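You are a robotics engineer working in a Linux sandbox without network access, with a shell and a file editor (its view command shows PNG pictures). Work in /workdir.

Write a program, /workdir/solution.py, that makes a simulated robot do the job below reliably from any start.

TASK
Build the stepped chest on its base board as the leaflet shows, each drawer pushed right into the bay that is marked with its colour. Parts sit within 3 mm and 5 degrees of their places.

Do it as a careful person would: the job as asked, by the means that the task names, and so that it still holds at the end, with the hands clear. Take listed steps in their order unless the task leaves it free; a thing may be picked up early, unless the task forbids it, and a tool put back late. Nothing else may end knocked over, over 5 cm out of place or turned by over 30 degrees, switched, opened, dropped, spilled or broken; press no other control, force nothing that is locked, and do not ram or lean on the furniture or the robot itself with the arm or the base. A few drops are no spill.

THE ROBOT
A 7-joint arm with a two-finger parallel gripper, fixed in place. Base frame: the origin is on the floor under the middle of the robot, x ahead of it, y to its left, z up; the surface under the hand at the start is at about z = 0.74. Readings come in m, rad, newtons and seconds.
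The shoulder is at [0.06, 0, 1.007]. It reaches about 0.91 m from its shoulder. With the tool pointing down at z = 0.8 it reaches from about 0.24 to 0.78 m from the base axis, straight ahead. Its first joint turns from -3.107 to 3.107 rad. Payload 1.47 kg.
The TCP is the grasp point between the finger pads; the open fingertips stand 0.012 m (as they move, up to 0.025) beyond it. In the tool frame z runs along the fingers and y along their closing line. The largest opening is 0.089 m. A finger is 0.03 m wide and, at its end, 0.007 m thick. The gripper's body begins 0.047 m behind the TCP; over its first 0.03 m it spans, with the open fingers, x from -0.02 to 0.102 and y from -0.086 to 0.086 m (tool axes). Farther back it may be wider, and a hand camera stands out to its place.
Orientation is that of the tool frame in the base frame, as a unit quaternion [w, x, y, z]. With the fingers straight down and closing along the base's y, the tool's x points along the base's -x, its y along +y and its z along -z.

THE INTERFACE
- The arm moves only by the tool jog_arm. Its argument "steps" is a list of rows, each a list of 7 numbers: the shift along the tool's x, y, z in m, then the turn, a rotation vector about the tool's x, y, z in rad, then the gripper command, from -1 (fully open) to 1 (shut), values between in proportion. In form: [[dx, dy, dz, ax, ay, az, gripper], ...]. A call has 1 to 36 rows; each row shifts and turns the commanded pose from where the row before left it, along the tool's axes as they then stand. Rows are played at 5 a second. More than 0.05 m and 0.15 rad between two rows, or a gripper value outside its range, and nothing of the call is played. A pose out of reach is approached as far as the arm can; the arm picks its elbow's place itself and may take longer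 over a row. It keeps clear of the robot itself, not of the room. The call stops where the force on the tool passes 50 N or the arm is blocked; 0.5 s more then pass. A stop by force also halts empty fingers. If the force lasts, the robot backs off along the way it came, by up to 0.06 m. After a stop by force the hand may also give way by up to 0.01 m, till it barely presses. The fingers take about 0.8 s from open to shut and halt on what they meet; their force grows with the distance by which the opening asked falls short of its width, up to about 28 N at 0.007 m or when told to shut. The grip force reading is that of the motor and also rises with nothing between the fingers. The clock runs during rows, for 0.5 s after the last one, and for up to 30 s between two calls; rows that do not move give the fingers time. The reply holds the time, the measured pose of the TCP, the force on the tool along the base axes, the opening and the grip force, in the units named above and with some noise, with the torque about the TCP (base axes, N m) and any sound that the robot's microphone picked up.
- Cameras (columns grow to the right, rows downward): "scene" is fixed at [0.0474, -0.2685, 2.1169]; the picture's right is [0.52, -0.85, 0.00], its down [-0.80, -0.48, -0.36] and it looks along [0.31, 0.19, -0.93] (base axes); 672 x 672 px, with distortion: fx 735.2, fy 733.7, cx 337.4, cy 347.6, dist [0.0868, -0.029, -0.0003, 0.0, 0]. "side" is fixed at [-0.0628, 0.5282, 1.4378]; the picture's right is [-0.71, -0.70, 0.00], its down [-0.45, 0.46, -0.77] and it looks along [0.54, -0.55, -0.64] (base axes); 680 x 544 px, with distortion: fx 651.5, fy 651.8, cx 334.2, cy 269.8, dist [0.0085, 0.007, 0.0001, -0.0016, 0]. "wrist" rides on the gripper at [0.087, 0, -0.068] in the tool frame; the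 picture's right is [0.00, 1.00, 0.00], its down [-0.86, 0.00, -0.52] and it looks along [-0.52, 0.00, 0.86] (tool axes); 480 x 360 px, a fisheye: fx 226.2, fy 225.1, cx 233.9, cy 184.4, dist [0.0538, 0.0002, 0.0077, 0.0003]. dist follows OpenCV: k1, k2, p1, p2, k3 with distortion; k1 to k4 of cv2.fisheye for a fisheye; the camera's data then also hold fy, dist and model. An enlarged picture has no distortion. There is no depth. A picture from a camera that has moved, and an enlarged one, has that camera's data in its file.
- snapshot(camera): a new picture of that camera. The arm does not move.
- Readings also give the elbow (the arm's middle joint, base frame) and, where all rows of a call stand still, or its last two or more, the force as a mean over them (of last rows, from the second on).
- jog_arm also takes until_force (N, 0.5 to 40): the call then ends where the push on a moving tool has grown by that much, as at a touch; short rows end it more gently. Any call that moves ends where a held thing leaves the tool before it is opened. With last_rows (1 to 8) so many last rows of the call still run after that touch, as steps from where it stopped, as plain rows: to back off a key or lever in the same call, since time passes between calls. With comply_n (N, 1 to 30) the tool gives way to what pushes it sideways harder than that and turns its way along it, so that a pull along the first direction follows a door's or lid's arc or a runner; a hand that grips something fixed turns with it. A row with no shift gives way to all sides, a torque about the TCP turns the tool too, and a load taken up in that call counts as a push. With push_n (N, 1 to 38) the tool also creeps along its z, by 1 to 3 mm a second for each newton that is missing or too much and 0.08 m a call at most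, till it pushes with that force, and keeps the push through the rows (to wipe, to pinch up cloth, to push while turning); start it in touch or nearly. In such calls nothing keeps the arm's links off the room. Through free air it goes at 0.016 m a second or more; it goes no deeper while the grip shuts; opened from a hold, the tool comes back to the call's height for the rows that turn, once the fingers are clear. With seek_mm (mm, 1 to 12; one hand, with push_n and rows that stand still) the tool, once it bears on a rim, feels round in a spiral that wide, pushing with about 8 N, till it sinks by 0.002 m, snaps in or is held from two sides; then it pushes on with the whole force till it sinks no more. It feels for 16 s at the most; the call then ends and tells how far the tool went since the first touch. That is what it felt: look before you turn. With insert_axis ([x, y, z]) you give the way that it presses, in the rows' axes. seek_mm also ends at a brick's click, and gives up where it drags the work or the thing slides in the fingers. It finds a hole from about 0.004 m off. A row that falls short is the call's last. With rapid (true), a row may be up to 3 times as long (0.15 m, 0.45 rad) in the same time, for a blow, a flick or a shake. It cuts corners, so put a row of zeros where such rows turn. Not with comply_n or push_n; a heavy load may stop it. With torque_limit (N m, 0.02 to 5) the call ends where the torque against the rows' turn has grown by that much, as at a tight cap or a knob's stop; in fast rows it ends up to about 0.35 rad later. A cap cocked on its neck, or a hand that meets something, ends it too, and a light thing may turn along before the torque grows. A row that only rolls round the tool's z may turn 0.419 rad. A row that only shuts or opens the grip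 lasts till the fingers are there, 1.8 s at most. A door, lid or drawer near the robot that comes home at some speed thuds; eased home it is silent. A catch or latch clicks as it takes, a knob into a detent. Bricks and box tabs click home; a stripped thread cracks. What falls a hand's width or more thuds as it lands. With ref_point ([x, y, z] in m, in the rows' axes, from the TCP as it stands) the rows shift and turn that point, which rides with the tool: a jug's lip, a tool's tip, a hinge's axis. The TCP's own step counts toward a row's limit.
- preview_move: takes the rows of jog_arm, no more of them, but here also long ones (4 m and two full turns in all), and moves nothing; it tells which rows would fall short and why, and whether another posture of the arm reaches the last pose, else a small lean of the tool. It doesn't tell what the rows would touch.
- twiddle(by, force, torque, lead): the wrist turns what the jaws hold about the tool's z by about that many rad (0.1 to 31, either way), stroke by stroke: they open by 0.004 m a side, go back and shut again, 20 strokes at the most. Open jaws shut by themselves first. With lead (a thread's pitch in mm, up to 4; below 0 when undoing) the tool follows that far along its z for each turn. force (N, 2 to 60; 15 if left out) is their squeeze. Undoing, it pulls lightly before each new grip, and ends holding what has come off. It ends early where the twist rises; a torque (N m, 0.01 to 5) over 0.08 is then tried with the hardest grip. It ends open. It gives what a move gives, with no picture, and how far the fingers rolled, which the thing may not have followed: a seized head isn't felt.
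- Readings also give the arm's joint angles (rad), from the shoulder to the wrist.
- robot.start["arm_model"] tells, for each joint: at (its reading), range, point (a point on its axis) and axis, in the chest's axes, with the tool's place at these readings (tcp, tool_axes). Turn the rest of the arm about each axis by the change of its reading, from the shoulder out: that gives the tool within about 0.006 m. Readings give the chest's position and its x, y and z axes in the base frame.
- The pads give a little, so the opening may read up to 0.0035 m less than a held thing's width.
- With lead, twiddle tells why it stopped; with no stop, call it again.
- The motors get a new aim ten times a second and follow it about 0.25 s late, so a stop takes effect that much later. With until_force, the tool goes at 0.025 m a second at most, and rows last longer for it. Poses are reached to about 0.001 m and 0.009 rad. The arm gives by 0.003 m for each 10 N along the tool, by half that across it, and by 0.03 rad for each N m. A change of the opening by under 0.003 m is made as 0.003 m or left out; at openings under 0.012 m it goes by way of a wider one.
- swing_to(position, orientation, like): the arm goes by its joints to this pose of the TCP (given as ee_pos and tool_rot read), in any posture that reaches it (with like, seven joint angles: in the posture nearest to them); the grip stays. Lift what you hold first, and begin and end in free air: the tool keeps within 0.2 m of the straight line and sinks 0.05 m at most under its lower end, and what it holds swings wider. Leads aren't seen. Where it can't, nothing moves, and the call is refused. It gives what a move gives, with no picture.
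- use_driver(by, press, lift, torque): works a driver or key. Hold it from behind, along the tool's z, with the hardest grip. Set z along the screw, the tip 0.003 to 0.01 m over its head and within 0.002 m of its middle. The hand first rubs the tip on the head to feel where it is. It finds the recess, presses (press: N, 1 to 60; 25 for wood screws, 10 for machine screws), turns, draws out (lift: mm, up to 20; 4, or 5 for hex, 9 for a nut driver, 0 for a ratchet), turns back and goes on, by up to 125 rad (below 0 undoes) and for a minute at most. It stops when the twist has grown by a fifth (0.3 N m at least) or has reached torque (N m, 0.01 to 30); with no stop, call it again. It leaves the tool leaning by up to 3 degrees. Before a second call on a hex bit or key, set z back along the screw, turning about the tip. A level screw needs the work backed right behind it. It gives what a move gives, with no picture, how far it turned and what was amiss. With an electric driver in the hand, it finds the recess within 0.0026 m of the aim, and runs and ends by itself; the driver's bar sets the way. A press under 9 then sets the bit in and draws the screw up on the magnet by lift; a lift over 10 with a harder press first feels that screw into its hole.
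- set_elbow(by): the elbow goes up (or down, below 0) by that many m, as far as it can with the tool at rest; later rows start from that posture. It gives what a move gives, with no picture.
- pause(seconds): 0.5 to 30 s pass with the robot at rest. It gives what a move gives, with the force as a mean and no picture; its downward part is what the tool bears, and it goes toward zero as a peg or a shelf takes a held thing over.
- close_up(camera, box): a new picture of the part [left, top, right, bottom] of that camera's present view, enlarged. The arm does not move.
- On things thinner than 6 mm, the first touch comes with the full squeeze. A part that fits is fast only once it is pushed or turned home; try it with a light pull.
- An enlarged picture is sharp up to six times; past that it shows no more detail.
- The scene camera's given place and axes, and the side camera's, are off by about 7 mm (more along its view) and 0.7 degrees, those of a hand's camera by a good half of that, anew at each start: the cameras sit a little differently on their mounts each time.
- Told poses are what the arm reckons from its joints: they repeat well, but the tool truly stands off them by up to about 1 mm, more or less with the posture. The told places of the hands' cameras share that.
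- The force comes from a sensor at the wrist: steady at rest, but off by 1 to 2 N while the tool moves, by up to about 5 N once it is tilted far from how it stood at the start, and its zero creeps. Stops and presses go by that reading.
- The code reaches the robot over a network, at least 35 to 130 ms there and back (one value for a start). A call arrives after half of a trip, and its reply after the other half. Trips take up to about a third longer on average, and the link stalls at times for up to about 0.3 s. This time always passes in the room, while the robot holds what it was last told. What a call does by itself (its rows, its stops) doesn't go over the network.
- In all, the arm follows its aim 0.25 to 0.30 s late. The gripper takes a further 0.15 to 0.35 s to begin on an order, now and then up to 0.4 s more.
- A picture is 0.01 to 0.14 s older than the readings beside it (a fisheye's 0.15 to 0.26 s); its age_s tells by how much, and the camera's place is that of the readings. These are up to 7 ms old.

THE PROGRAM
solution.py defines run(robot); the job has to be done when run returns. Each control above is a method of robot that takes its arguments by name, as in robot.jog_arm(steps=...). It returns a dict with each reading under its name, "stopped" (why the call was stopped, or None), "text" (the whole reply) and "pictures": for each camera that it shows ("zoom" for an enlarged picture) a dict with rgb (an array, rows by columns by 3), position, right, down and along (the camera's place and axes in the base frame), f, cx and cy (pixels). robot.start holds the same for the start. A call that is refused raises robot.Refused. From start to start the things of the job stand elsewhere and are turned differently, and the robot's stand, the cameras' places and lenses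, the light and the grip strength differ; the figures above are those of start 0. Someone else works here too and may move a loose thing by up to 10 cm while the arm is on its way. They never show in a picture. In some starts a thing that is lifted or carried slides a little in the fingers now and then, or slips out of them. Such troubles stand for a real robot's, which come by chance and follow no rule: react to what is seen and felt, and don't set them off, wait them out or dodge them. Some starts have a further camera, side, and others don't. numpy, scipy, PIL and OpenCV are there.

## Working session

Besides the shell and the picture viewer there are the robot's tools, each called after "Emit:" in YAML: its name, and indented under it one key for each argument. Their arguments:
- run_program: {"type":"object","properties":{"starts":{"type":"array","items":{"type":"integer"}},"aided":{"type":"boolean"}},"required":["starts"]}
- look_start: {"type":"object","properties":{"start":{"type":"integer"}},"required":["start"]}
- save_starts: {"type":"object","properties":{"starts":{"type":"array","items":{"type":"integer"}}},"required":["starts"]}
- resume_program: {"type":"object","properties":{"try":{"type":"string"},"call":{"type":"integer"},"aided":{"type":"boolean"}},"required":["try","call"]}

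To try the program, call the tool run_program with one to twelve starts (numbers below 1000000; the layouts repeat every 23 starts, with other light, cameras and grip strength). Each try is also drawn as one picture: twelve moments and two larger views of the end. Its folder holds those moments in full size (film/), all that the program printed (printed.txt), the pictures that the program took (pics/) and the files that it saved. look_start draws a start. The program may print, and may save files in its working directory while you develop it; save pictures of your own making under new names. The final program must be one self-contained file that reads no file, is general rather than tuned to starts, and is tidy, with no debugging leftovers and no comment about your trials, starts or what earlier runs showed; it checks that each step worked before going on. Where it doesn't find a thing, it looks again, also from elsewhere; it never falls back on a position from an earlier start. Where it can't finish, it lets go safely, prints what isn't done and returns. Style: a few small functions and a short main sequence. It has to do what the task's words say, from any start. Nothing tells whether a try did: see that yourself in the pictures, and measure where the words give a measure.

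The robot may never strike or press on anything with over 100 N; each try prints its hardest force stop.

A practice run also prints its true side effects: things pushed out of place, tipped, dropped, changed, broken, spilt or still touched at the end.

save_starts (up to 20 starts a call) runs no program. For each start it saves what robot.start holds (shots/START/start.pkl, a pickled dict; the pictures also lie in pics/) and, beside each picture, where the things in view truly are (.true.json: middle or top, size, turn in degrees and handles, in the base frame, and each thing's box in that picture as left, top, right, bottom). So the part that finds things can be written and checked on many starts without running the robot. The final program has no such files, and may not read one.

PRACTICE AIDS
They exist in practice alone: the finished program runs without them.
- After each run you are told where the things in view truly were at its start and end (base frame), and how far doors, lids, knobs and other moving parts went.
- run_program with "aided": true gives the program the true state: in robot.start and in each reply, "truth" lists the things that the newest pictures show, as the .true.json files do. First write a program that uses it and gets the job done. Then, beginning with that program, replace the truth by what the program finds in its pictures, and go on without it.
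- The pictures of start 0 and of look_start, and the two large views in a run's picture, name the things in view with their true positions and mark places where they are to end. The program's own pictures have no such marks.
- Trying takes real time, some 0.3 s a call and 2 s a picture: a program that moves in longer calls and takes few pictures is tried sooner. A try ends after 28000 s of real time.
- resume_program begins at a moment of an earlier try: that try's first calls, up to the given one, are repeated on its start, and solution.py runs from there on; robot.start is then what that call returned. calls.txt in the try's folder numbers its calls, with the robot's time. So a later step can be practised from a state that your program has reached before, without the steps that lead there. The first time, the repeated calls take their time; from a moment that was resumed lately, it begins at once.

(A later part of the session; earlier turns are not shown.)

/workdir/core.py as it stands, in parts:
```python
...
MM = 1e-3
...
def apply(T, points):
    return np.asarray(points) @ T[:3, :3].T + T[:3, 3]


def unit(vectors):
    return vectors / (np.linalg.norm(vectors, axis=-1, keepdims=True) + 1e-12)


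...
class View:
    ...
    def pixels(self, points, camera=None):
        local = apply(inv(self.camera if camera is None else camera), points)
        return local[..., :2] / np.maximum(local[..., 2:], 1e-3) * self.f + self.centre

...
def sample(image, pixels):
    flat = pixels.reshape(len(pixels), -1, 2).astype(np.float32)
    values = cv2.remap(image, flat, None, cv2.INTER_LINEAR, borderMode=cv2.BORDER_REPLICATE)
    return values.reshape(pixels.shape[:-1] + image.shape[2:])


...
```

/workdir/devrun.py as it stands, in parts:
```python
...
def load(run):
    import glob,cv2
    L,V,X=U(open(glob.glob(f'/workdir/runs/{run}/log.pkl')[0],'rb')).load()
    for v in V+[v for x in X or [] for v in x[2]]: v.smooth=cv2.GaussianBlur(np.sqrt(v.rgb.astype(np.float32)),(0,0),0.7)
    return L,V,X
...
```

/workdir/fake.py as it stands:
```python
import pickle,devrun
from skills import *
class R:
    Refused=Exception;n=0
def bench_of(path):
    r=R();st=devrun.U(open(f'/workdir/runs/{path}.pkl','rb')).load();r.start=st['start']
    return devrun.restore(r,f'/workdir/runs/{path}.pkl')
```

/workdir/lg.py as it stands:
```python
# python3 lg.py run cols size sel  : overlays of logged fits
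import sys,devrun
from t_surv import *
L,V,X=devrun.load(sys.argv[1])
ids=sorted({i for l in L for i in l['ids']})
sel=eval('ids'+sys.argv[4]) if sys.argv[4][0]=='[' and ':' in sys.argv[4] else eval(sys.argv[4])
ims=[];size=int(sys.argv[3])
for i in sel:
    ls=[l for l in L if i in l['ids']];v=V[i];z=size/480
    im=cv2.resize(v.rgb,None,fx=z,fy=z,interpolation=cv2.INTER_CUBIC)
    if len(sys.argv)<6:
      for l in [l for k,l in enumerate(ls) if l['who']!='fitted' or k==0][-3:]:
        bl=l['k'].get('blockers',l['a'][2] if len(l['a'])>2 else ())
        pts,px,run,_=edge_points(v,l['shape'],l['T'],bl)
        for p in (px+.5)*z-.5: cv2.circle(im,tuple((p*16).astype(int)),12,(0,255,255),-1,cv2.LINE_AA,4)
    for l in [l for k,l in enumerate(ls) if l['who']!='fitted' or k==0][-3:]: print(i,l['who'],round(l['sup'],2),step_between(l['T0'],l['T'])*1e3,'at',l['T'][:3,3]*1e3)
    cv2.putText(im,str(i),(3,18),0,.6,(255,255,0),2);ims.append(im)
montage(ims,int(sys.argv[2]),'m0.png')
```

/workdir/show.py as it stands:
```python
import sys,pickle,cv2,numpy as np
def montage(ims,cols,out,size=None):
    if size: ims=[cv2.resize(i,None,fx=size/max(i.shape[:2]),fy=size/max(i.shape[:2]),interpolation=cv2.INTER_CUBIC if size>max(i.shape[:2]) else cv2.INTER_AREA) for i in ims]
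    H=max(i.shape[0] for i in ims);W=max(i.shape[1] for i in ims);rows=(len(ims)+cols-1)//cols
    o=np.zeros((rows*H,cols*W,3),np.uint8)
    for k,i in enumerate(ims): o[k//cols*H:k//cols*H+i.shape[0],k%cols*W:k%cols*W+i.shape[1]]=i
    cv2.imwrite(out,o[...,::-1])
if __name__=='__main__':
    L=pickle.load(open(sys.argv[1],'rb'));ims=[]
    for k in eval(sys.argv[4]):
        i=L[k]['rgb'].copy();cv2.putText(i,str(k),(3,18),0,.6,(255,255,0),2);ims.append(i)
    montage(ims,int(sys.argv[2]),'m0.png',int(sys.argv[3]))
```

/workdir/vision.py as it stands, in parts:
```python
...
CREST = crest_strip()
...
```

```bash
cd /workdir; tail -n 22 runs/024_start4/printed.txt | cut -c1-700; python3 lg.py 024_start4 4 400 '[90,91,92,93,94,95,96,97]'; awk '$1>=550 && $1<=600' runs/024_start4/trace.txt | cut -c1-190
```

```text
short upr 0.89 c24h40 held 0.98 left 2.1 ok 0.96 0.8 [-0.4  0.2 -0.2] cp4@158 v30
tall back 0.88 c24h60 held 0.97 ok 0.98 2.1 [-0.2 -0.4  1.5] cp5@181 v34
medium ba 0.85 c21h0 held 0.86 SLID 0.95 [ 0.5  0.2  1.1  3.  -1.4  0.5] left 2.1 ok 0.74 1.7 [-0.  1.  0.] cp6@204 v38
short bac 0.78 c23h0 held 0.85 SLID 0.96 [ 1.3 -0.   1.2  1.  -3.8  0.7] left 2.1 ok 0.95 0.8 [ 0.  -0.6 -0. ] cp7@229 v42
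narrow to 1.00 c21h80 held 1.00 ok 1.00 1.1 [-0.5 -0.4  0.2] cp8@258 v46
narrow to 1.00 c22h100 held 0.68 SLID 0.89 [  0.3  -0.6   1.9 -44.   -0.4   2.1] ok 1.00 1.3 [-0.4 -1.   0.2] cp9@287 v50
wide top  1.00 c27h0 held 0.98 left 2.1 ok 0.99 1.1 [-0.7 -0.   0.1] cp10@309 v54
shelf boa 0.95 c17h0 held 1.00 push 0.9 ok 0.97 0.7 [-0.  -0.2  0.4] cp11@334 v58
shelf boa 0.90 c23h0 held 1.00 push -0.2 ok 1.00 0.9 [ 0.  -0.1  0.6] cp12@365 v62
shelf boa 0.95 c16h0 held 0.97 push 0.0 ok 0.97 0.8 [-0.  -0.2  0.5] cp13@391 v66
left bay  0.89 c27h20 held 0.79 SLID 0.98 [-0.2  1.7 -0.3  2.2 -1.3  2.6] push -0.2 ok 0.85 4.2 [-1.1 -3.2  2.3] cp14@416 v70
left bay  0.89 c15h0 held 0.82 SLID 0.91 [ 0.   2.  -0.4  5.1 -0.1  0. ] push -0.1 ok 0.95 0.9 [-0.5 -0.6 -0.2] cp15@445 v74
left bay  0.95 c24h20 held 0.76 SLID 0.86 [ 0.3  1.9 -0.2  4.8  0.2 -2.2] push 1.0 ok 1.00 2.0 [-0.7 -1.7  0.3] cp16@473 v78
middle ba 0.98 c23h20 held 0.81 SLID 0.92 [ 0.1  1.9 -0.5  3.3 -0.1 -1. ] push 0.0 ok 0.61 3.4 [-1.2 -2.5  1.9] cp17@497 v82
middle ba 0.90 c18h0 held 0.89 push 1.1 ok 1.00 4.0 [ 0.  -3.9 -0.1] cp18@526 v86
right bay 0.91 c13h0 held 0.82 SLID 0.98 [-0.1  1.9 -0.3  5.8 -1.9  2.7] push 0.3 ok 0.76 2.7 [-0.5 -1.8  1.3] cp19@550 v90
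crest str 0.91 c35h0 held 0.75 SLID 1.00 [ 2.6 -0.1  2.2  0.3 -5.3 -1.4] left 3.2 held 0.92 SLID 0.98 [  4.4   0.2   0.5   0.4 -73.4   0.9] left 9.9 [-0.  1.  1.] held 0.96 left 9.8 [-0.  1.  1.] held 0.96 left 10.0 [-0.  1.  1.] held 0.93 left 9.8 [-0.  1.  1.] held 0.94 left 10.4 [-0.  1.  1.] 
!! crest strip: it did not go in @614 w5.9 [-58.  58. 187.] c7h0 held 1.00 left 3.8 [-0.  1.  1.] exam 0.73 0.69 0.69 0.75 [-62. 151.  -1.] [0.06, -0.07, 1.0] crest str 0.76 c14h0 held 0.71 left 10.6 [-0.  1.  1.] held 0.64 SLID 0.77 [  4.    0.    0.3  -0.  -53.2   0.1] left 10.0 [-1.  1.  1.] held 0.81 left 10.1 [-1.  1.  1.] held 0.80 left 10.2 [-1.  1.  1.] held 0.80 left 9.9 [-1.  1.  2.] held 0.80 left 10.2 [-1.  1.  1.] 
!! crest strip: it did not go in @704 w5.9 [-59.  58. 189.] c7h0 held 0.69 SLID 0.85 [  -1.1    0.1    1.8    0.3 -152.5    0.8] 
!! crest strip: the arm did not arrive (out of reach) @724 w13.9 [-54. 145.  56.] hunt0 0.95 exam 0.73 0.52 0.54 0.78 [-68. 133. -14.] [0.02, -1.0, -0.02] TROUBLE no drag yet
cpx@ 757
cpu 67
90 grip 0.91 [-0.3  0.9  0.   0.  -0.  -1.5] at [ 667.5 -439.4  763. ]
91 fitted 0.75 [-0.2 -0.2  0.4 -0.1 -0.5 -1. ] at [623.2  76.5 913.7]
92 measure_guides 0.99 [-0.   0.5 -0.3  0.5 -0.1 -1.8] at [565.7  76.6 884.2]
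93 fitted 0.92 [-0.1  0.   0.2  0.4 -0.3  0. ] at [622.6  77.1 914.1]
94 measure_guides 0.97 [-0.5  0.4 -0.2  0.6 -0.5  0.1] at [565.6  77.  884.3]
95 fitted 0.96 [ 0.   0.   0.   0.3 -0.   0.2] at [622.7  77.7 913.9]
96 measure_guides 0.94 [-0.5  0.6 -0.1  0.6 -0.3  0. ] at [565.8  77.1 884.4]
97 fitted 0.96 [ 0.   0.   0.   0.2 -0.   0.2] at [622.7  77.4 913. ]
551 jog_arm take/grip/travel p[ 472.3  -38.4 1070.3] q0.02 -0.22 -0.10 1.98 -0.02 1.38 3.07 w17.5 F[-0.8  0.4  0.4]  
552 swing_to grip/travel/swing p[ 508.2 -319.5 1070.2] q0.04 0.35 -0.84 1.41 0.26 1.49 -2.35 w17.5 F[-0.4  0.7  0.7]  
553 jog_arm take/grip/travel p[ 668.4 -435.1  847.2] q-0.25 1.15 -0.69 0.85 0.36 1.09 -2.21 w17.5 F[-0.7  0.5  0.7]  
555 jog_arm fit_crest/take/grip p[ 667.4 -435.6  827.7] q-0.24 1.16 -0.68 0.87 0.36 1.05 -2.21 w17.5 F[-0.6  0.6  0.5]  
556 jog_arm fit_crest/take/grip p[ 667.4 -435.6  797.6] q-0.24 1.20 -0.66 0.89 0.36 1.00 -2.20 w17.5 F[-0.8  0.1  1.7]  
557 jog_arm take/grip/set_opening p[ 667.4 -435.6  797.6] q-0.24 1.20 -0.66 0.89 0.36 1.00 -2.20 w5.9 F[-0.7  0.6  1. ]  
558 jog_arm fit_crest/take/grip p[ 667.  -435.5  828.1] q-0.23 1.17 -0.71 0.88 0.39 1.05 -2.22 w5.9 F[-0.6  0.7  0.6]  
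560 jog_arm fit_crest/insert/carry p[623.9  72.4 948.2] q0.93 0.74 -1.29 1.63 1.04 1.50 1.05 w5.9 F[-0.2  0.8  0.4]  
561 jog_arm fit_crest/insert/carry p[623.9  72.4 948.1] q0.93 0.74 -1.29 1.63 1.04 1.50 1.05 w5.9 F[-0.2  0.8  0.4]  
564 jog_arm fit/fit_crest/insert p[594.   75.2 942.6] q1.05 0.68 -1.35 1.77 1.00 1.46 1.03 w5.9 F[0.  0.8 0.4]  
565 jog_arm fit_crest/insert/settle p[594.5  74.9 934. ] q1.05 0.70 -1.36 1.77 1.03 1.46 1.02 w5.9 F[0.  1.  0.5]  
566 jog_arm fit_crest/insert/settle p[594.6  74.9 934.2] q1.05 0.70 -1.36 1.77 1.02 1.46 1.02 w5.9 F[-0.2  1.   0.5]  
567 jog_arm fit_crest/insert/settle p[593.5  75.8 934.3] q1.06 0.70 -1.36 1.78 1.02 1.45 1.02 w5.9 F[0.  1.  0.5]  
568 jog_arm fit_crest/insert/settle p[593.4  74.9 934.2] q1.06 0.69 -1.36 1.79 1.03 1.45 1.01 w5.9 F[-0.1  0.8  0.4]  
569 jog_arm fit_crest/insert/glide p[593.5  74.7 927.7] q1.05 0.70 -1.35 1.80 1.04 1.44 1.00 w5.9 F[-0.1  0.8  0.5]  
570 jog_arm fit_crest/insert/glide p[594.3  74.8 926.3] q1.05 0.70 -1.35 1.80 1.04 1.43 1.00 w5.9 F[-1.6  0.7  7.4]  
571 jog_arm fit_crest/insert/glide p[594.2  74.9 936.2] q1.05 0.69 -1.35 1.78 1.02 1.45 1.01 w5.9 F[-0.3  1.   0.2]  
572 jog_arm fit/fit_crest/insert p[623.1  75.5 946.5] q0.93 0.73 -1.28 1.63 1.03 1.50 1.04 w5.9 F[-0.3  1.   0.4]  
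575 jog_arm fit/fit_crest/insert p[592.8  78.2 941.7] q1.02 0.66 -1.33 1.78 1.05 1.49 0.99 w5.9 F[0.3 1.5 0.4]  
576 jog_arm fit_crest/insert/settle p[592.9  78.  934. ] q1.01 0.67 -1.32 1.79 1.06 1.47 0.98 w5.9 F[-0.2  0.7  0.6]  
577 jog_arm fit_crest/insert/settle p[593.7  78.  933.7] q1.01 0.67 -1.32 1.79 1.06 1.47 0.99 w5.9 F[-0.3  1.   0.7]  
578 jog_arm fit_crest/insert/glide p[594.   77.2 932.7] q1.01 0.67 -1.32 1.79 1.06 1.46 0.99 w5.9 F[-0.4  1.   1.1] stopped in row 4: the force on the tool changed by as much as was asked; t
579 jog_arm fit_crest/insert/glide p[594.1  78.3 939.4] q1.02 0.66 -1.33 1.78 1.05 1.47 1.00 w5.9 F[-0.2  0.8  0.5]  
580 jog_arm fit/fit_crest/insert p[623.   78.1 946. ] q0.89 0.71 -1.25 1.64 1.08 1.52 1.03 w5.9 F[0.  0.9 0.4]  
583 jog_arm fit/fit_crest/insert p[593.   76.2 941.8] q1.02 0.65 -1.33 1.78 1.05 1.48 1.00 w5.9 F[-0.1  0.8  0.8]  
584 jog_arm fit_crest/insert/settle p[593.3  76.4 933.7] q1.01 0.66 -1.32 1.79 1.06 1.46 0.99 w5.9 F[-0.1  0.9  0.6]  
585 jog_arm fit_crest/insert/settle p[593.4  76.6 933.8] q1.01 0.67 -1.32 1.79 1.05 1.47 0.98 w5.9 F[-0.2  1.   0.6]  
586 jog_arm fit_crest/insert/glide p[593.7  76.4 932.7] q1.00 0.67 -1.31 1.79 1.05 1.46 0.98 w5.9 F[-0.4  0.8  1. ] stopped in row 5: the force on the tool changed by as much as was asked; t
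587 jog_arm fit_crest/insert/glide p[593.3  76.6 939.7] q1.01 0.66 -1.32 1.78 1.04 1.47 0.99 w5.9 F[-0.1  1.   0.6]  
588 jog_arm fit/fit_crest/insert p[623.1  78.1 945.3] q0.89 0.71 -1.24 1.64 1.07 1.51 1.03 w5.9 F[-0.1  0.8  0.6]  
591 jog_arm fit/fit_crest/insert p[593.4  79.5 941. ] q1.01 0.66 -1.32 1.77 1.04 1.48 1.00 w5.9 F[0.1 1.2 0.4]  
592 jog_arm fit_crest/insert/settle p[593.5  79.5 933.4] q1.00 0.66 -1.31 1.78 1.05 1.47 1.00 w5.9 F[-0.1  0.9  0.7]  
593 jog_arm fit_crest/insert/settle p[593.5  79.5 933.6] q1.00 0.66 -1.31 1.78 1.05 1.47 1.00 w5.9 F[-0.2  1.   0.7]  
594 jog_arm fit_crest/insert/settle p[593.5  78.5 933.6] q1.00 0.66 -1.31 1.78 1.05 1.47 0.99 w5.9 F[-0.1  1.   0.7]  
595 jog_arm fit_crest/insert/glide p[593.8  77.9 932.7] q1.00 0.66 -1.30 1.78 1.05 1.46 0.99 w5.9 F[-0.2  1.1  0.9] stopped in row 5: the force on the tool changed by as much as was asked; t
596 jog_arm fit_crest/insert/glide p[593.8  78.1 939.5] q1.00 0.65 -1.31 1.77 1.04 1.47 1.00 w5.9 F[-0.1  1.   0.4]  
597 jog_arm fit/fit_crest/insert p[623.   77.6 945.2] q0.88 0.70 -1.24 1.64 1.06 1.51 1.03 w5.9 F[-0.1  1.   0.6]  
600 jog_arm fit/fit_crest/insert p[593.6  76.2 941.3] q1.01 0.65 -1.32 1.78 1.04 1.47 1.00 w5.9 F[-0.1  1.1  1. ]  
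```

View /workdir/m0.png

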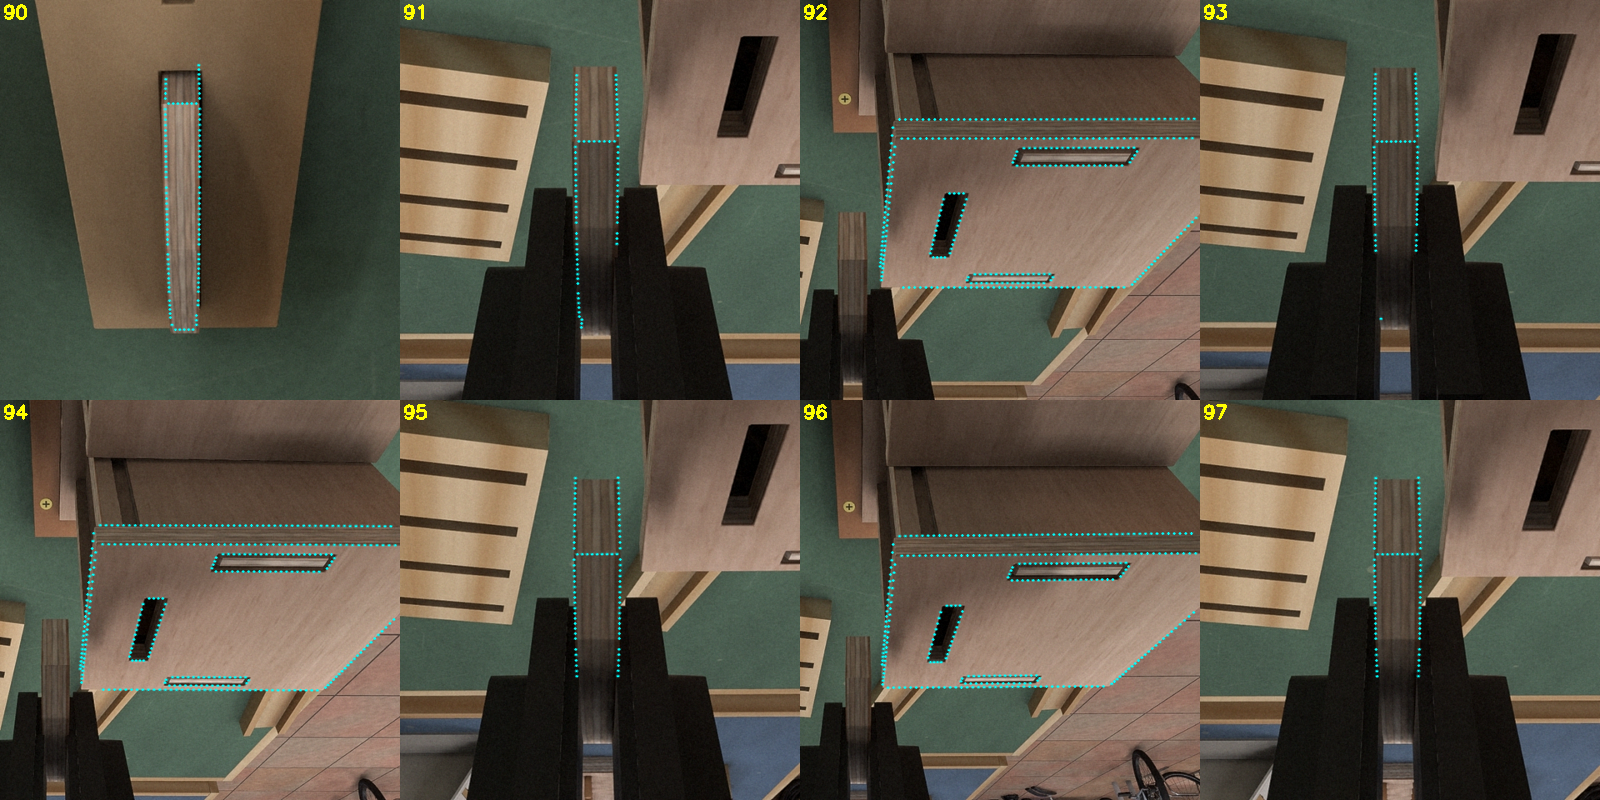

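```bash
cd /workdir; python3 lg.py 024_start4 3 520 '[-5:]' | tail -3; sed -n 1,60p meas.py; grep -i crest shots/4/pics/*wrist.true.json shots/4/*.true.json 2>/dev/null | head -3 | cut -c1-300; python3 - <<'E'
import json,glob
for f in glob.glob('/workdir/shots/4/**/*scene.true.json',recursive=True):
    d=json.load(open(f))
    for t in (d if isinstance(d,list) else d['things']): print({k:v for k,v in t.items() if k!='box'})
E
```

```text
127 best_fit 0.52 [  0.2   4.9   0.9 107.3  -2.6 -30.3] at [691.6  87.2 743.7]
127 best_fit 0.54 [  -0.1   -3.3    0.8 -141.5   -2.6 -104.4] at [691.7  87.3 745.3]
127 best_fit 0.78 [  -0.1    2.1   -0.  -141.3    2.    -6.5] at [706.   87.2 744.8]
from dev import *
import cv2
from scipy.optimize import least_squares
from scipy.ndimage import map_coordinates
from show import montage
def se3(x): return pose(x[:3],Rot.from_rotvec(x[3:6]).as_matrix())
def tf(T,P): return P@T[:3,:3].T+T[:3,3]
def pix(v,C,P):
    Q=(P-C[:3,3])@C[:3,:3];return Q[:,:2]/Q[:,2:]*v['f']+[v['cx'],v['cy']]
def hidden(P,eye,boxes,eps=.0004):
    d=eye-P;d=d/np.linalg.norm(d,axis=1,keepdims=True);h=np.zeros(len(P),bool)
    for b in boxes:
        b=np.array(b).reshape(3,2);t0=(b[:,0]+eps/4-P)/d;t1=(b[:,1]-eps/4-P)/d
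        lo=np.minimum(t0,t1).max(1);hi=np.maximum(t0,t1).min(1);h|=(hi>lo)&(hi>eps)
    return h
def search(v,uv,t,R):
    if 'img' not in v: v['img']=cv2.GaussianBlur(np.sqrt(v['rgb'].astype(np.float32)),(0,0),.7)
    n=np.stack([-t[:,1],t[:,0]],1);s=np.arange(-R-1,R+1.01,.5);a=np.arange(-3,4)
    xy=(uv[:,None,None]+n[:,None,None]*s[None,:,None,None]+t[:,None,None]*a[None,None,:,None]).astype(np.float32)
    pr=np.stack([map_coordinates(v['img'][...,c],[xy[...,1],xy[...,0]],order=1,mode='nearest') for c in range(3)],-1).mean(2)
    g=np.linalg.norm(pr[:,2:]-pr[:,:-2],axis=-1);s=s[1:-1]
    pk=(g[:,1:-1]>=g[:,2:])&(g[:,1:-1]>g[:,:-2]);sc=g[:,1:-1]*pk*np.exp(-.5*(s[1:-1]/R)**2)
    k=sc.argmax(1)+1;i=np.arange(len(uv));a,b,c=g[i,k-1],g[i,k],g[i,k+1]
    d=s[k]+.25*(a-c)/np.minimum(a-2*b+c,-1e-6)*pk[i,k-1]
    return uv+n*d[:,None],n,b*pk[i,k-1]
def rect(x0,x1,y0,y1,z): 
    c=[[x0,y0,z],[x1,y0,z],[x1,y1,z],[x0,y1,z]];return [[c[i],c[(i+1)%4]] for i in range(4)]
def fit(views,model,p,free,Rs=(12,8,5,3,2,2),out=None,minG=.15,cols=4,size=480,verbose=True):
    """model(p)->(T,edges mm,boxes mm)"""
    def cam(v,p): return campose(v)@se3(np.array([p.get('h%d'%i,0) for i in range(6)])*1e-3)
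    for R in Rs:
        T,E,B=model(p);E=np.array(E,float)*1e-3;obs=[]
        for v in views:
            C=np.linalg.inv(T)@cam(v,p);L=np.linalg.norm(pix(v,C,E[:,0])-pix(v,C,E[:,1]),axis=1)
            idx=[];tt=[]
            for k,l in enumerate(L):
                n=int(min(l,800)/8);idx+=[k]*n;tt+=list((np.arange(n)+.5)/max(n,1)*(1-6/max(l,8))+3/max(l,8))
            idx=np.array(idx);tt=np.array(tt)[:,None];P=E[idx,0]*(1-tt)+E[idx,1]*tt;uv=pix(v,C,P)
            t=pix(v,C,P+(E[idx,1]-E[idx,0])*1e-3)-uv;t/=np.linalg.norm(t,axis=1,keepdims=True)
            ok=(uv>4).all(1)&(uv<np.array(v['rgb'].shape[1::-1])-5).all(1)&~hidden(P,C[:3,3],np.array(B)*1e-3)
            q,n,g=search(v,uv[ok],t[ok],R*v['f']/500);k=g>minG
            obs.append((idx[ok][k],tt[ok][k],q[k],n[k],np.minimum(g[k],1),uv[ok]))
        def res(x):
            pp=dict(p,**dict(zip(free,x)));T,E,_=model(pp);E=np.array(E,float)*1e-3;r=[]
            for v,(i,t,q,n,g,_) in zip(views,obs):
                r.append(((pix(v,np.linalg.inv(T)@cam(v,pp),E[i,0]*(1-t)+E[i,1]*t)-q)*n).sum(1)*500/v['f'])
            return np.concatenate(r+[(x-x0)*.05])
        x0=np.array([p.get(k,0.) for k in free],float)
        s=least_squares(lambda d:res(x0+d),x0*0,loss='cauchy',f_scale=max(R/5,.4),diff_step=None,max_nfev=15);p=dict(p,**dict(zip(free,x0+s.x)))
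    if verbose:
        r=s.fun;k=0;st=[]
        for o in obs: st.append(round(float(np.median(abs(r[k:k+len(o[0])]))),2) if len(o[0]) else None);k+=len(o[0])
        print('med px',st);print({k:round(float(p[k]),2) for k in free})
    if out:
        ims=[]
        for v,o in zip(views,obs):
            im=cv2.resize(v['rgb'],None,fx=2,fy=2,interpolation=cv2.INTER_CUBIC)
            for u in o[5]: cv2.circle(im,tuple(np.round((u*2+.5)*16).astype(int)),30,(0,255,255),-1,cv2.LINE_AA,4)
            ims.append(im)
        montage(ims,cols,out,size)
shots/4/pics/000_wrist.true.json:{"time_s": 0.0, "things": [{"name": "tall end upright", "centre": [0.724, 0.332, 0.819], "size": [0.009, 0.09, 0.146], "yaw": -102.0, "tilt": 0, "foot_top_z": [0.746, 0.892], "box": [319, 239, 331, 265]}, {"name": "tall inner upright", "centre": [0.704, 0.232, 0.819]
{'name': 'tall end upright', 'centre': [0.724, 0.332, 0.819], 'size': [0.009, 0.09, 0.146], 'yaw': -102.0, 'tilt': 0, 'foot_top_z': [0.746, 0.892]}
{'name': 'tall inner upright', 'centre': [0.704, 0.232, 0.819], 'size': [0.013, 0.09, 0.146], 'yaw': -102.0, 'tilt': 0, 'foot_top_z': [0.746, 0.892]}
{'name': 'medium upright', 'centre': [0.734, 0.379, 0.797], 'size': [0.013, 0.09, 0.102], 'yaw': -102.0, 'tilt': 0, 'foot_top_z': [0.746, 0.848]}
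{'name': 'short upright', 'centre': [0.714, 0.283, 0.775], 'size': [0.009, 0.09, 0.058], 'yaw': -102.0, 'tilt': 0, 'foot_top_z': [0.746, 0.804]}
{'name': 'tall back panel', 'centre': [0.668, -0.298, 0.807], 'size': [0.053, 0.004, 0.126], 'yaw': -90.0, 'tilt': 0, 'foot_top_z': [0.744, 0.869]}
{'name': 'medium back panel', 'centre': [0.669, -0.228, 0.787], 'size': [0.053, 0.004, 0.082], 'yaw': -90.0, 'tilt': 0, 'foot_top_z': [0.746, 0.827]}
{'name': 'short back panel', 'centre': [0.668, -0.368, 0.775], 'size': [0.053, 0.004, 0.038], 'yaw': -90.0, 'tilt': 0, 'foot_top_z': [0.756, 0.793]}
{'name': 'wide top board', 'centre': [0.373, 0.389, 0.764], 'size': [0.069, 0.094, 0.008], 'yaw': -81.0, 'tilt': 0, 'foot_top_z': [0.76, 0.768]}
{'name': 'narrow top board', 'centre': [0.389, 0.287, 0.764], 'size': [0.058, 0.094, 0.008], 'yaw': -81.0, 'tilt': 0, 'foot_top_z': [0.76, 0.768]}
{'name': 'narrow top board', 'centre': [0.403, 0.195, 0.764], 'size': [0.058, 0.094, 0.008], 'yaw': -81.0, 'tilt': 0, 'foot_top_z': [0.76, 0.768]}
{'name': 'crest strip', 'centre': [0.668, -0.438, 0.77], 'size': [0.06, 0.006, 0.03], 'yaw': -90.0, 'tilt': 0, 'foot_top_z': [0.755, 0.785]}
{'name': 'blue chest drawer', 'centre': [0.549, -0.27, 0.758], 'size': [0.047, 0.092, 0.037], 'yaw': -78.0, 'tilt': 0, 'foot_top_z': [0.74, 0.777]}
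{'name': 'shelf board', 'centre': [0.582, 0.393, 0.763], 'size': [0.053, 0.079, 0.006], 'yaw': -106.0, 'tilt': 0, 'foot_top_z': [0.76, 0.766]}
{'name': 'blue chest drawer', 'centre': [0.412, -0.121, 0.758], 'size': [0.047, 0.092, 0.037], 'yaw': -75.0, 'tilt': 0, 'foot_top_z': [0.74, 0.777]}
{'name': 'shelf board', 'centre': [0.558, 0.312, 0.763], 'size': [0.053, 0.079, 0.006], 'yaw': -106.0, 'tilt': 0, 'foot_top_z': [0.76, 0.766]}
{'name': 'blue chest drawer', 'centre': [0.434, -0.404, 0.758], 'size': [0.047, 0.092, 0.037], 'yaw': -73.0, 'tilt': 0, 'foot_top_z': [0.74, 0.777]}
```

View /workdir/m0.png

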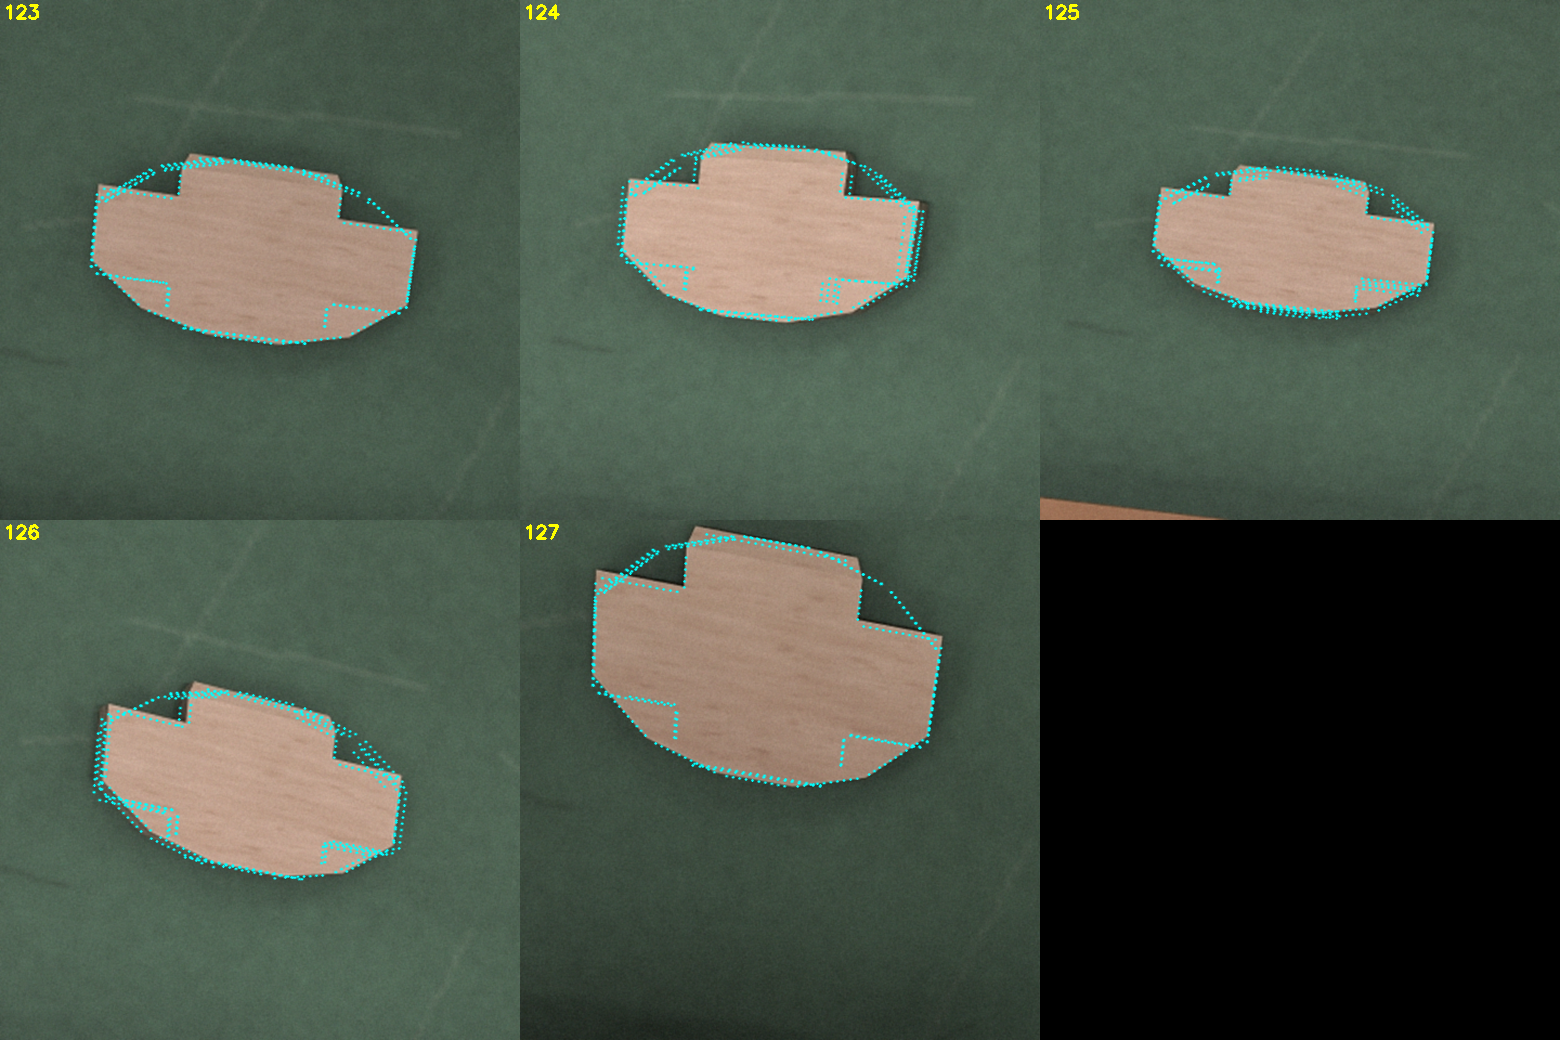

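```bash
cd /workdir; cat > t19.py <<'E'
import devrun
from skills import *
import fake
L,V,X_=devrun.load('024_start4')
b=fake.bench_of('024_start4/cpx')
T=[l for l in L if 127 in l['ids']][0]['T']
print(T,b.floor)
# rectify on z=floor+6
ims=[]
c=apply(T,CREST.middle);x=unit(T[:3,0]*[1,1,0]);z=unit(T[:3,2]*[1,1,0]);z=unit(z-x*(x@z))
g=np.dstack(np.meshgrid(np.arange(-36,36,.1),np.arange(-20,20,.1)))
P=np.array([c[0],c[1],b.floor+.006])+g[...,:1]*x*MM+g[...,1:]*z*MM
for i in (123,124,126,127):
    v=V[i];im=sample(v.rgb,v.pixels(P))
    m=(im[...,0].astype(int)-im[...,1]>10).astype(np.uint8)
    cs=max(cv2.findContours(m,cv2.RETR_EXTERNAL,cv2.CHAIN_APPROX_NONE)[0],key=len)
    ap=cv2.approxPolyDP(cs,3.0,True)[:,0]*.1-[36,20]
    print(i,ap.round(1).tolist())
    ims.append(im)
cv2.imwrite('m0.png',np.vstack([np.hstack(ims[:2]),np.hstack(ims[2:])])[...,::-1])
E
python3 t19.py
```

```text
[[-0.   0.  -1.   0.7]
 [-1.  -0.   0.   0.1]
 [-0.   1.   0.   0.7]
 [ 0.   0.   0.   1. ]] 0.7404888470175295
123 [[-30.0, -7.7], [-29.9, 4.9], [-19.7, 12.1], [-7.5, 15.0], [7.5, 15.0], [19.5, 12.3], [30.0, 4.9], [30.0, -7.7], [15.5, -8.0], [15.0, -8.9], [15.1, -12.7], [13.8, -15.3], [-13.5, -15.4], [-14.9, -13.2], [-15.3, -8.1], [-28.6, -8.1]]
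124 [[-29.6, -7.3], [-29.4, 5.2], [-19.5, 12.2], [-7.2, 15.1], [7.4, 15.2], [20.4, 12.4], [30.6, 5.0], [30.5, -7.5], [15.9, -8.0], [15.5, -12.3], [15.8, -12.7], [14.9, -14.8], [14.1, -15.2], [-12.4, -15.2], [-14.5, -12.9], [-14.6, -8.8], [-15.0, -7.9], [-29.1, -7.8]]
126 [[-30.4, -7.9], [-30.5, 4.6], [-29.9, 5.5], [-28.8, 5.8], [-27.9, 6.7], [-28.3, 7.1], [-27.3, 6.9], [-22.0, 11.1], [-21.5, 11.0], [-20.5, 11.8], [-7.8, 14.9], [7.3, 14.7], [19.4, 11.9], [30.0, 4.4], [29.9, -8.2], [15.4, -8.4], [14.9, -9.6], [15.0, -13.2], [13.2, -15.6], [-14.4, -15.5], [-15.3, -13.6], [-15.6, -8.6], [-29.7, -8.5]]
127 [[-30.1, -7.9], [-30.1, 4.8], [-20.3, 11.8], [-7.4, 14.9], [7.0, 14.9], [18.9, 12.2], [22.2, 10.4], [29.1, 5.6], [29.9, 4.6], [29.9, -7.8], [15.3, -8.1], [14.9, -8.9], [14.9, -13.1], [13.5, -15.5], [-13.4, -15.6], [-14.0, -15.3], [-15.0, -13.4], [-15.4, -8.3]]
```

View /workdir/m0.png

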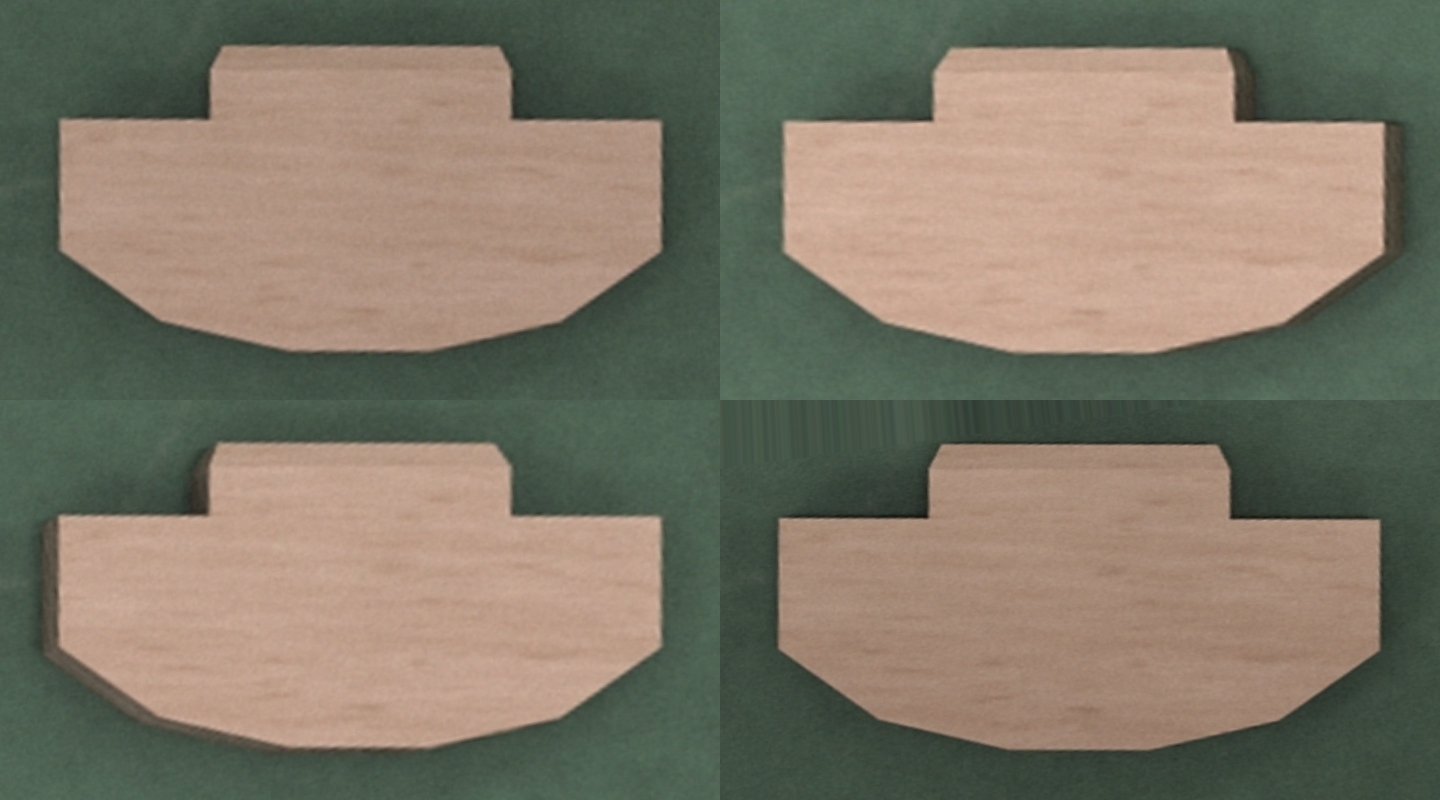

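```bash
cd /workdir; ls runs | tr '\n' ' '; grep -h -o -i '[a-z]* [a-z]* [0-9.]* .\{0,30\}SLID.\{0,70\}' runs/01*_start[0-3]/printed.txt runs/02*_start[0-3]/printed.txt | head -40; grep -h -c . runs/018_start*/printed.txt; grep -h -i 'slip\|left the' runs/018_start*/printed.txt | cut -c1-200
```

```text
002_start0 003_start0 004_start0 005_start0 006_start0 007_start0 007_start3 007_start5 007_start8 008_start0 008_start11 008_start3 008_start5 008_start6 008_start8 009_start3 009_start6 009_start8 010_start0 011_start0 012_start0 013_start0 014_start0 015_start0 016_start0 017_start1 018_start2 018_start3 018_start4 019_start1 020_start4 021_start4 022_start4 023_start4 024_start4 tall end  0.75 c11h52 held 0.65 SLID 0.80 [-0.2  0.8 -0.6  0.4  4.3 -0.2] ok 0.83 0.9 cp1@67 v16
long held 0.71 SLID 0.89 [  5.4  -0.2  -3.   -3.5 -70.7   3.3] left 30.2 [-0. -3.  2.] he
 left 23.5 [ 0. -1.  0.] held 0.38 SLID 0.48 [  5.3  -0.3   0.6  -0.8 -64.   -0.5] left 21.4 [-0. -1.  1.] he
    0.5] left 4.8 held 0.32 SLID 0.40 [  10.1   -0.1   -3.9   -0.5 -148.4   -0.9] left 8.1 [-1. -2.  1
 held 0.37 SLID 0.49 [  1.1  -0.   -6.3   0.1 -12.6  -0.1] left 3.5 
tall inne 0.82 c17h52 held 0.82 SLID 0.93 [ -0.4  -0.3  -2.2 -23.8   2.5   0.3] ok 0.94 1.1 cp2@137 v25
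medium up 0.88 c22h72 held 0.58 SLID 0.86 [-0.6  1.5 -4.5 35.2  3.4  1. ] ok 0.91 1.3 cp3@158 v29
tall back 0.88 c23h158 held 0.68 SLID 0.86 [ 0.2 -0.3 -3.6  0.9  1.3 -0.4] left 2.1 ok 0.90 1.2 cp5@200 v37
medium ba 0.60 w-4.0 c23h178 held 0.27 SLID 0.40 [  12.9   -0.3   -5.3    0.3 -148.1   -0.9] ok 0.73 0.4 cp6@268 
short bac 0.58 w-4.0 c23h234 held 0.25 SLID 0.38 [   8.7   -0.2   -2.8    0.3 -144.9   -0.5] ok 0.28 0.3 cp7@377 
38
45
47
!! tall inner upright: it slipped out of the fingers @75 w0.0 [698.8 154.  925.1]
!! tall inner upright: it slipped out of the fingers @125 w4.9 [698.1 155.3 925. ]
!! tall back panel: it slipped out of the fingers @255 w0.0 [ 611.5  -53.  1032.1]
!! medium back panel: it slipped out of the fingers @210 w0.0 [ 658.7    4.2 1007.9]
!! short back panel: it slipped out of the fingers @323 w0.0 [ 548.6 -252.1 1090. ]
!! middle bay drawer: it slipped out of the fingers @533 w30.0 [425.2  19.4 794.8]grep: runs/02*_start[0-3]/printed.txt: No such file or directory
```

```bash
cd /workdir; python3 lg.py 024_start4 4 400 '[66,67,68,69,70,71,81,85]'
```

```text
66 grip 0.89 [-0.4  0.5 -0.1 -0.  -0.   3.3] at [ 402.9 -413.8  740.4]
67 fitted 0.79 [-0.   0.3  0.2  0.6 -2.5  0.9] at [427.6  76.2 759.8]
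68 measure_guides 0.89 [-0.6 -0.1  0.2 -0.2 -0.4 -2.1] at [565.1 105.7 758.6]
68 measure_guides 0.93 [-0.8  0.2  0.2 -0.5 -0.5 -1.4] at [565.4  48.9 758.7]
69 check 0.85 [-1.1 -3.2  2.3 -6.1 -4.3 -0. ] at [519.3  77.6 760.8]
70 grip 0.89 [-0.7 -0.8 -0.3 -0.  -0.   7.2] at [ 380.4 -129.3  740.1]
71 fitted 0.82 [-0.1  0.4  0.2  1.1  0.2  1.4] at [428.6  76.6 805. ]
81 check 0.61 [-1.2 -2.5  1.9 -1.1 -1.7 -0.5] at [520.   20.7 760.4]
85 check 1.0 [ 0.  -3.9 -0.1  0.9  0.6 -0.9] at [518.6  19.5 802.7]
```

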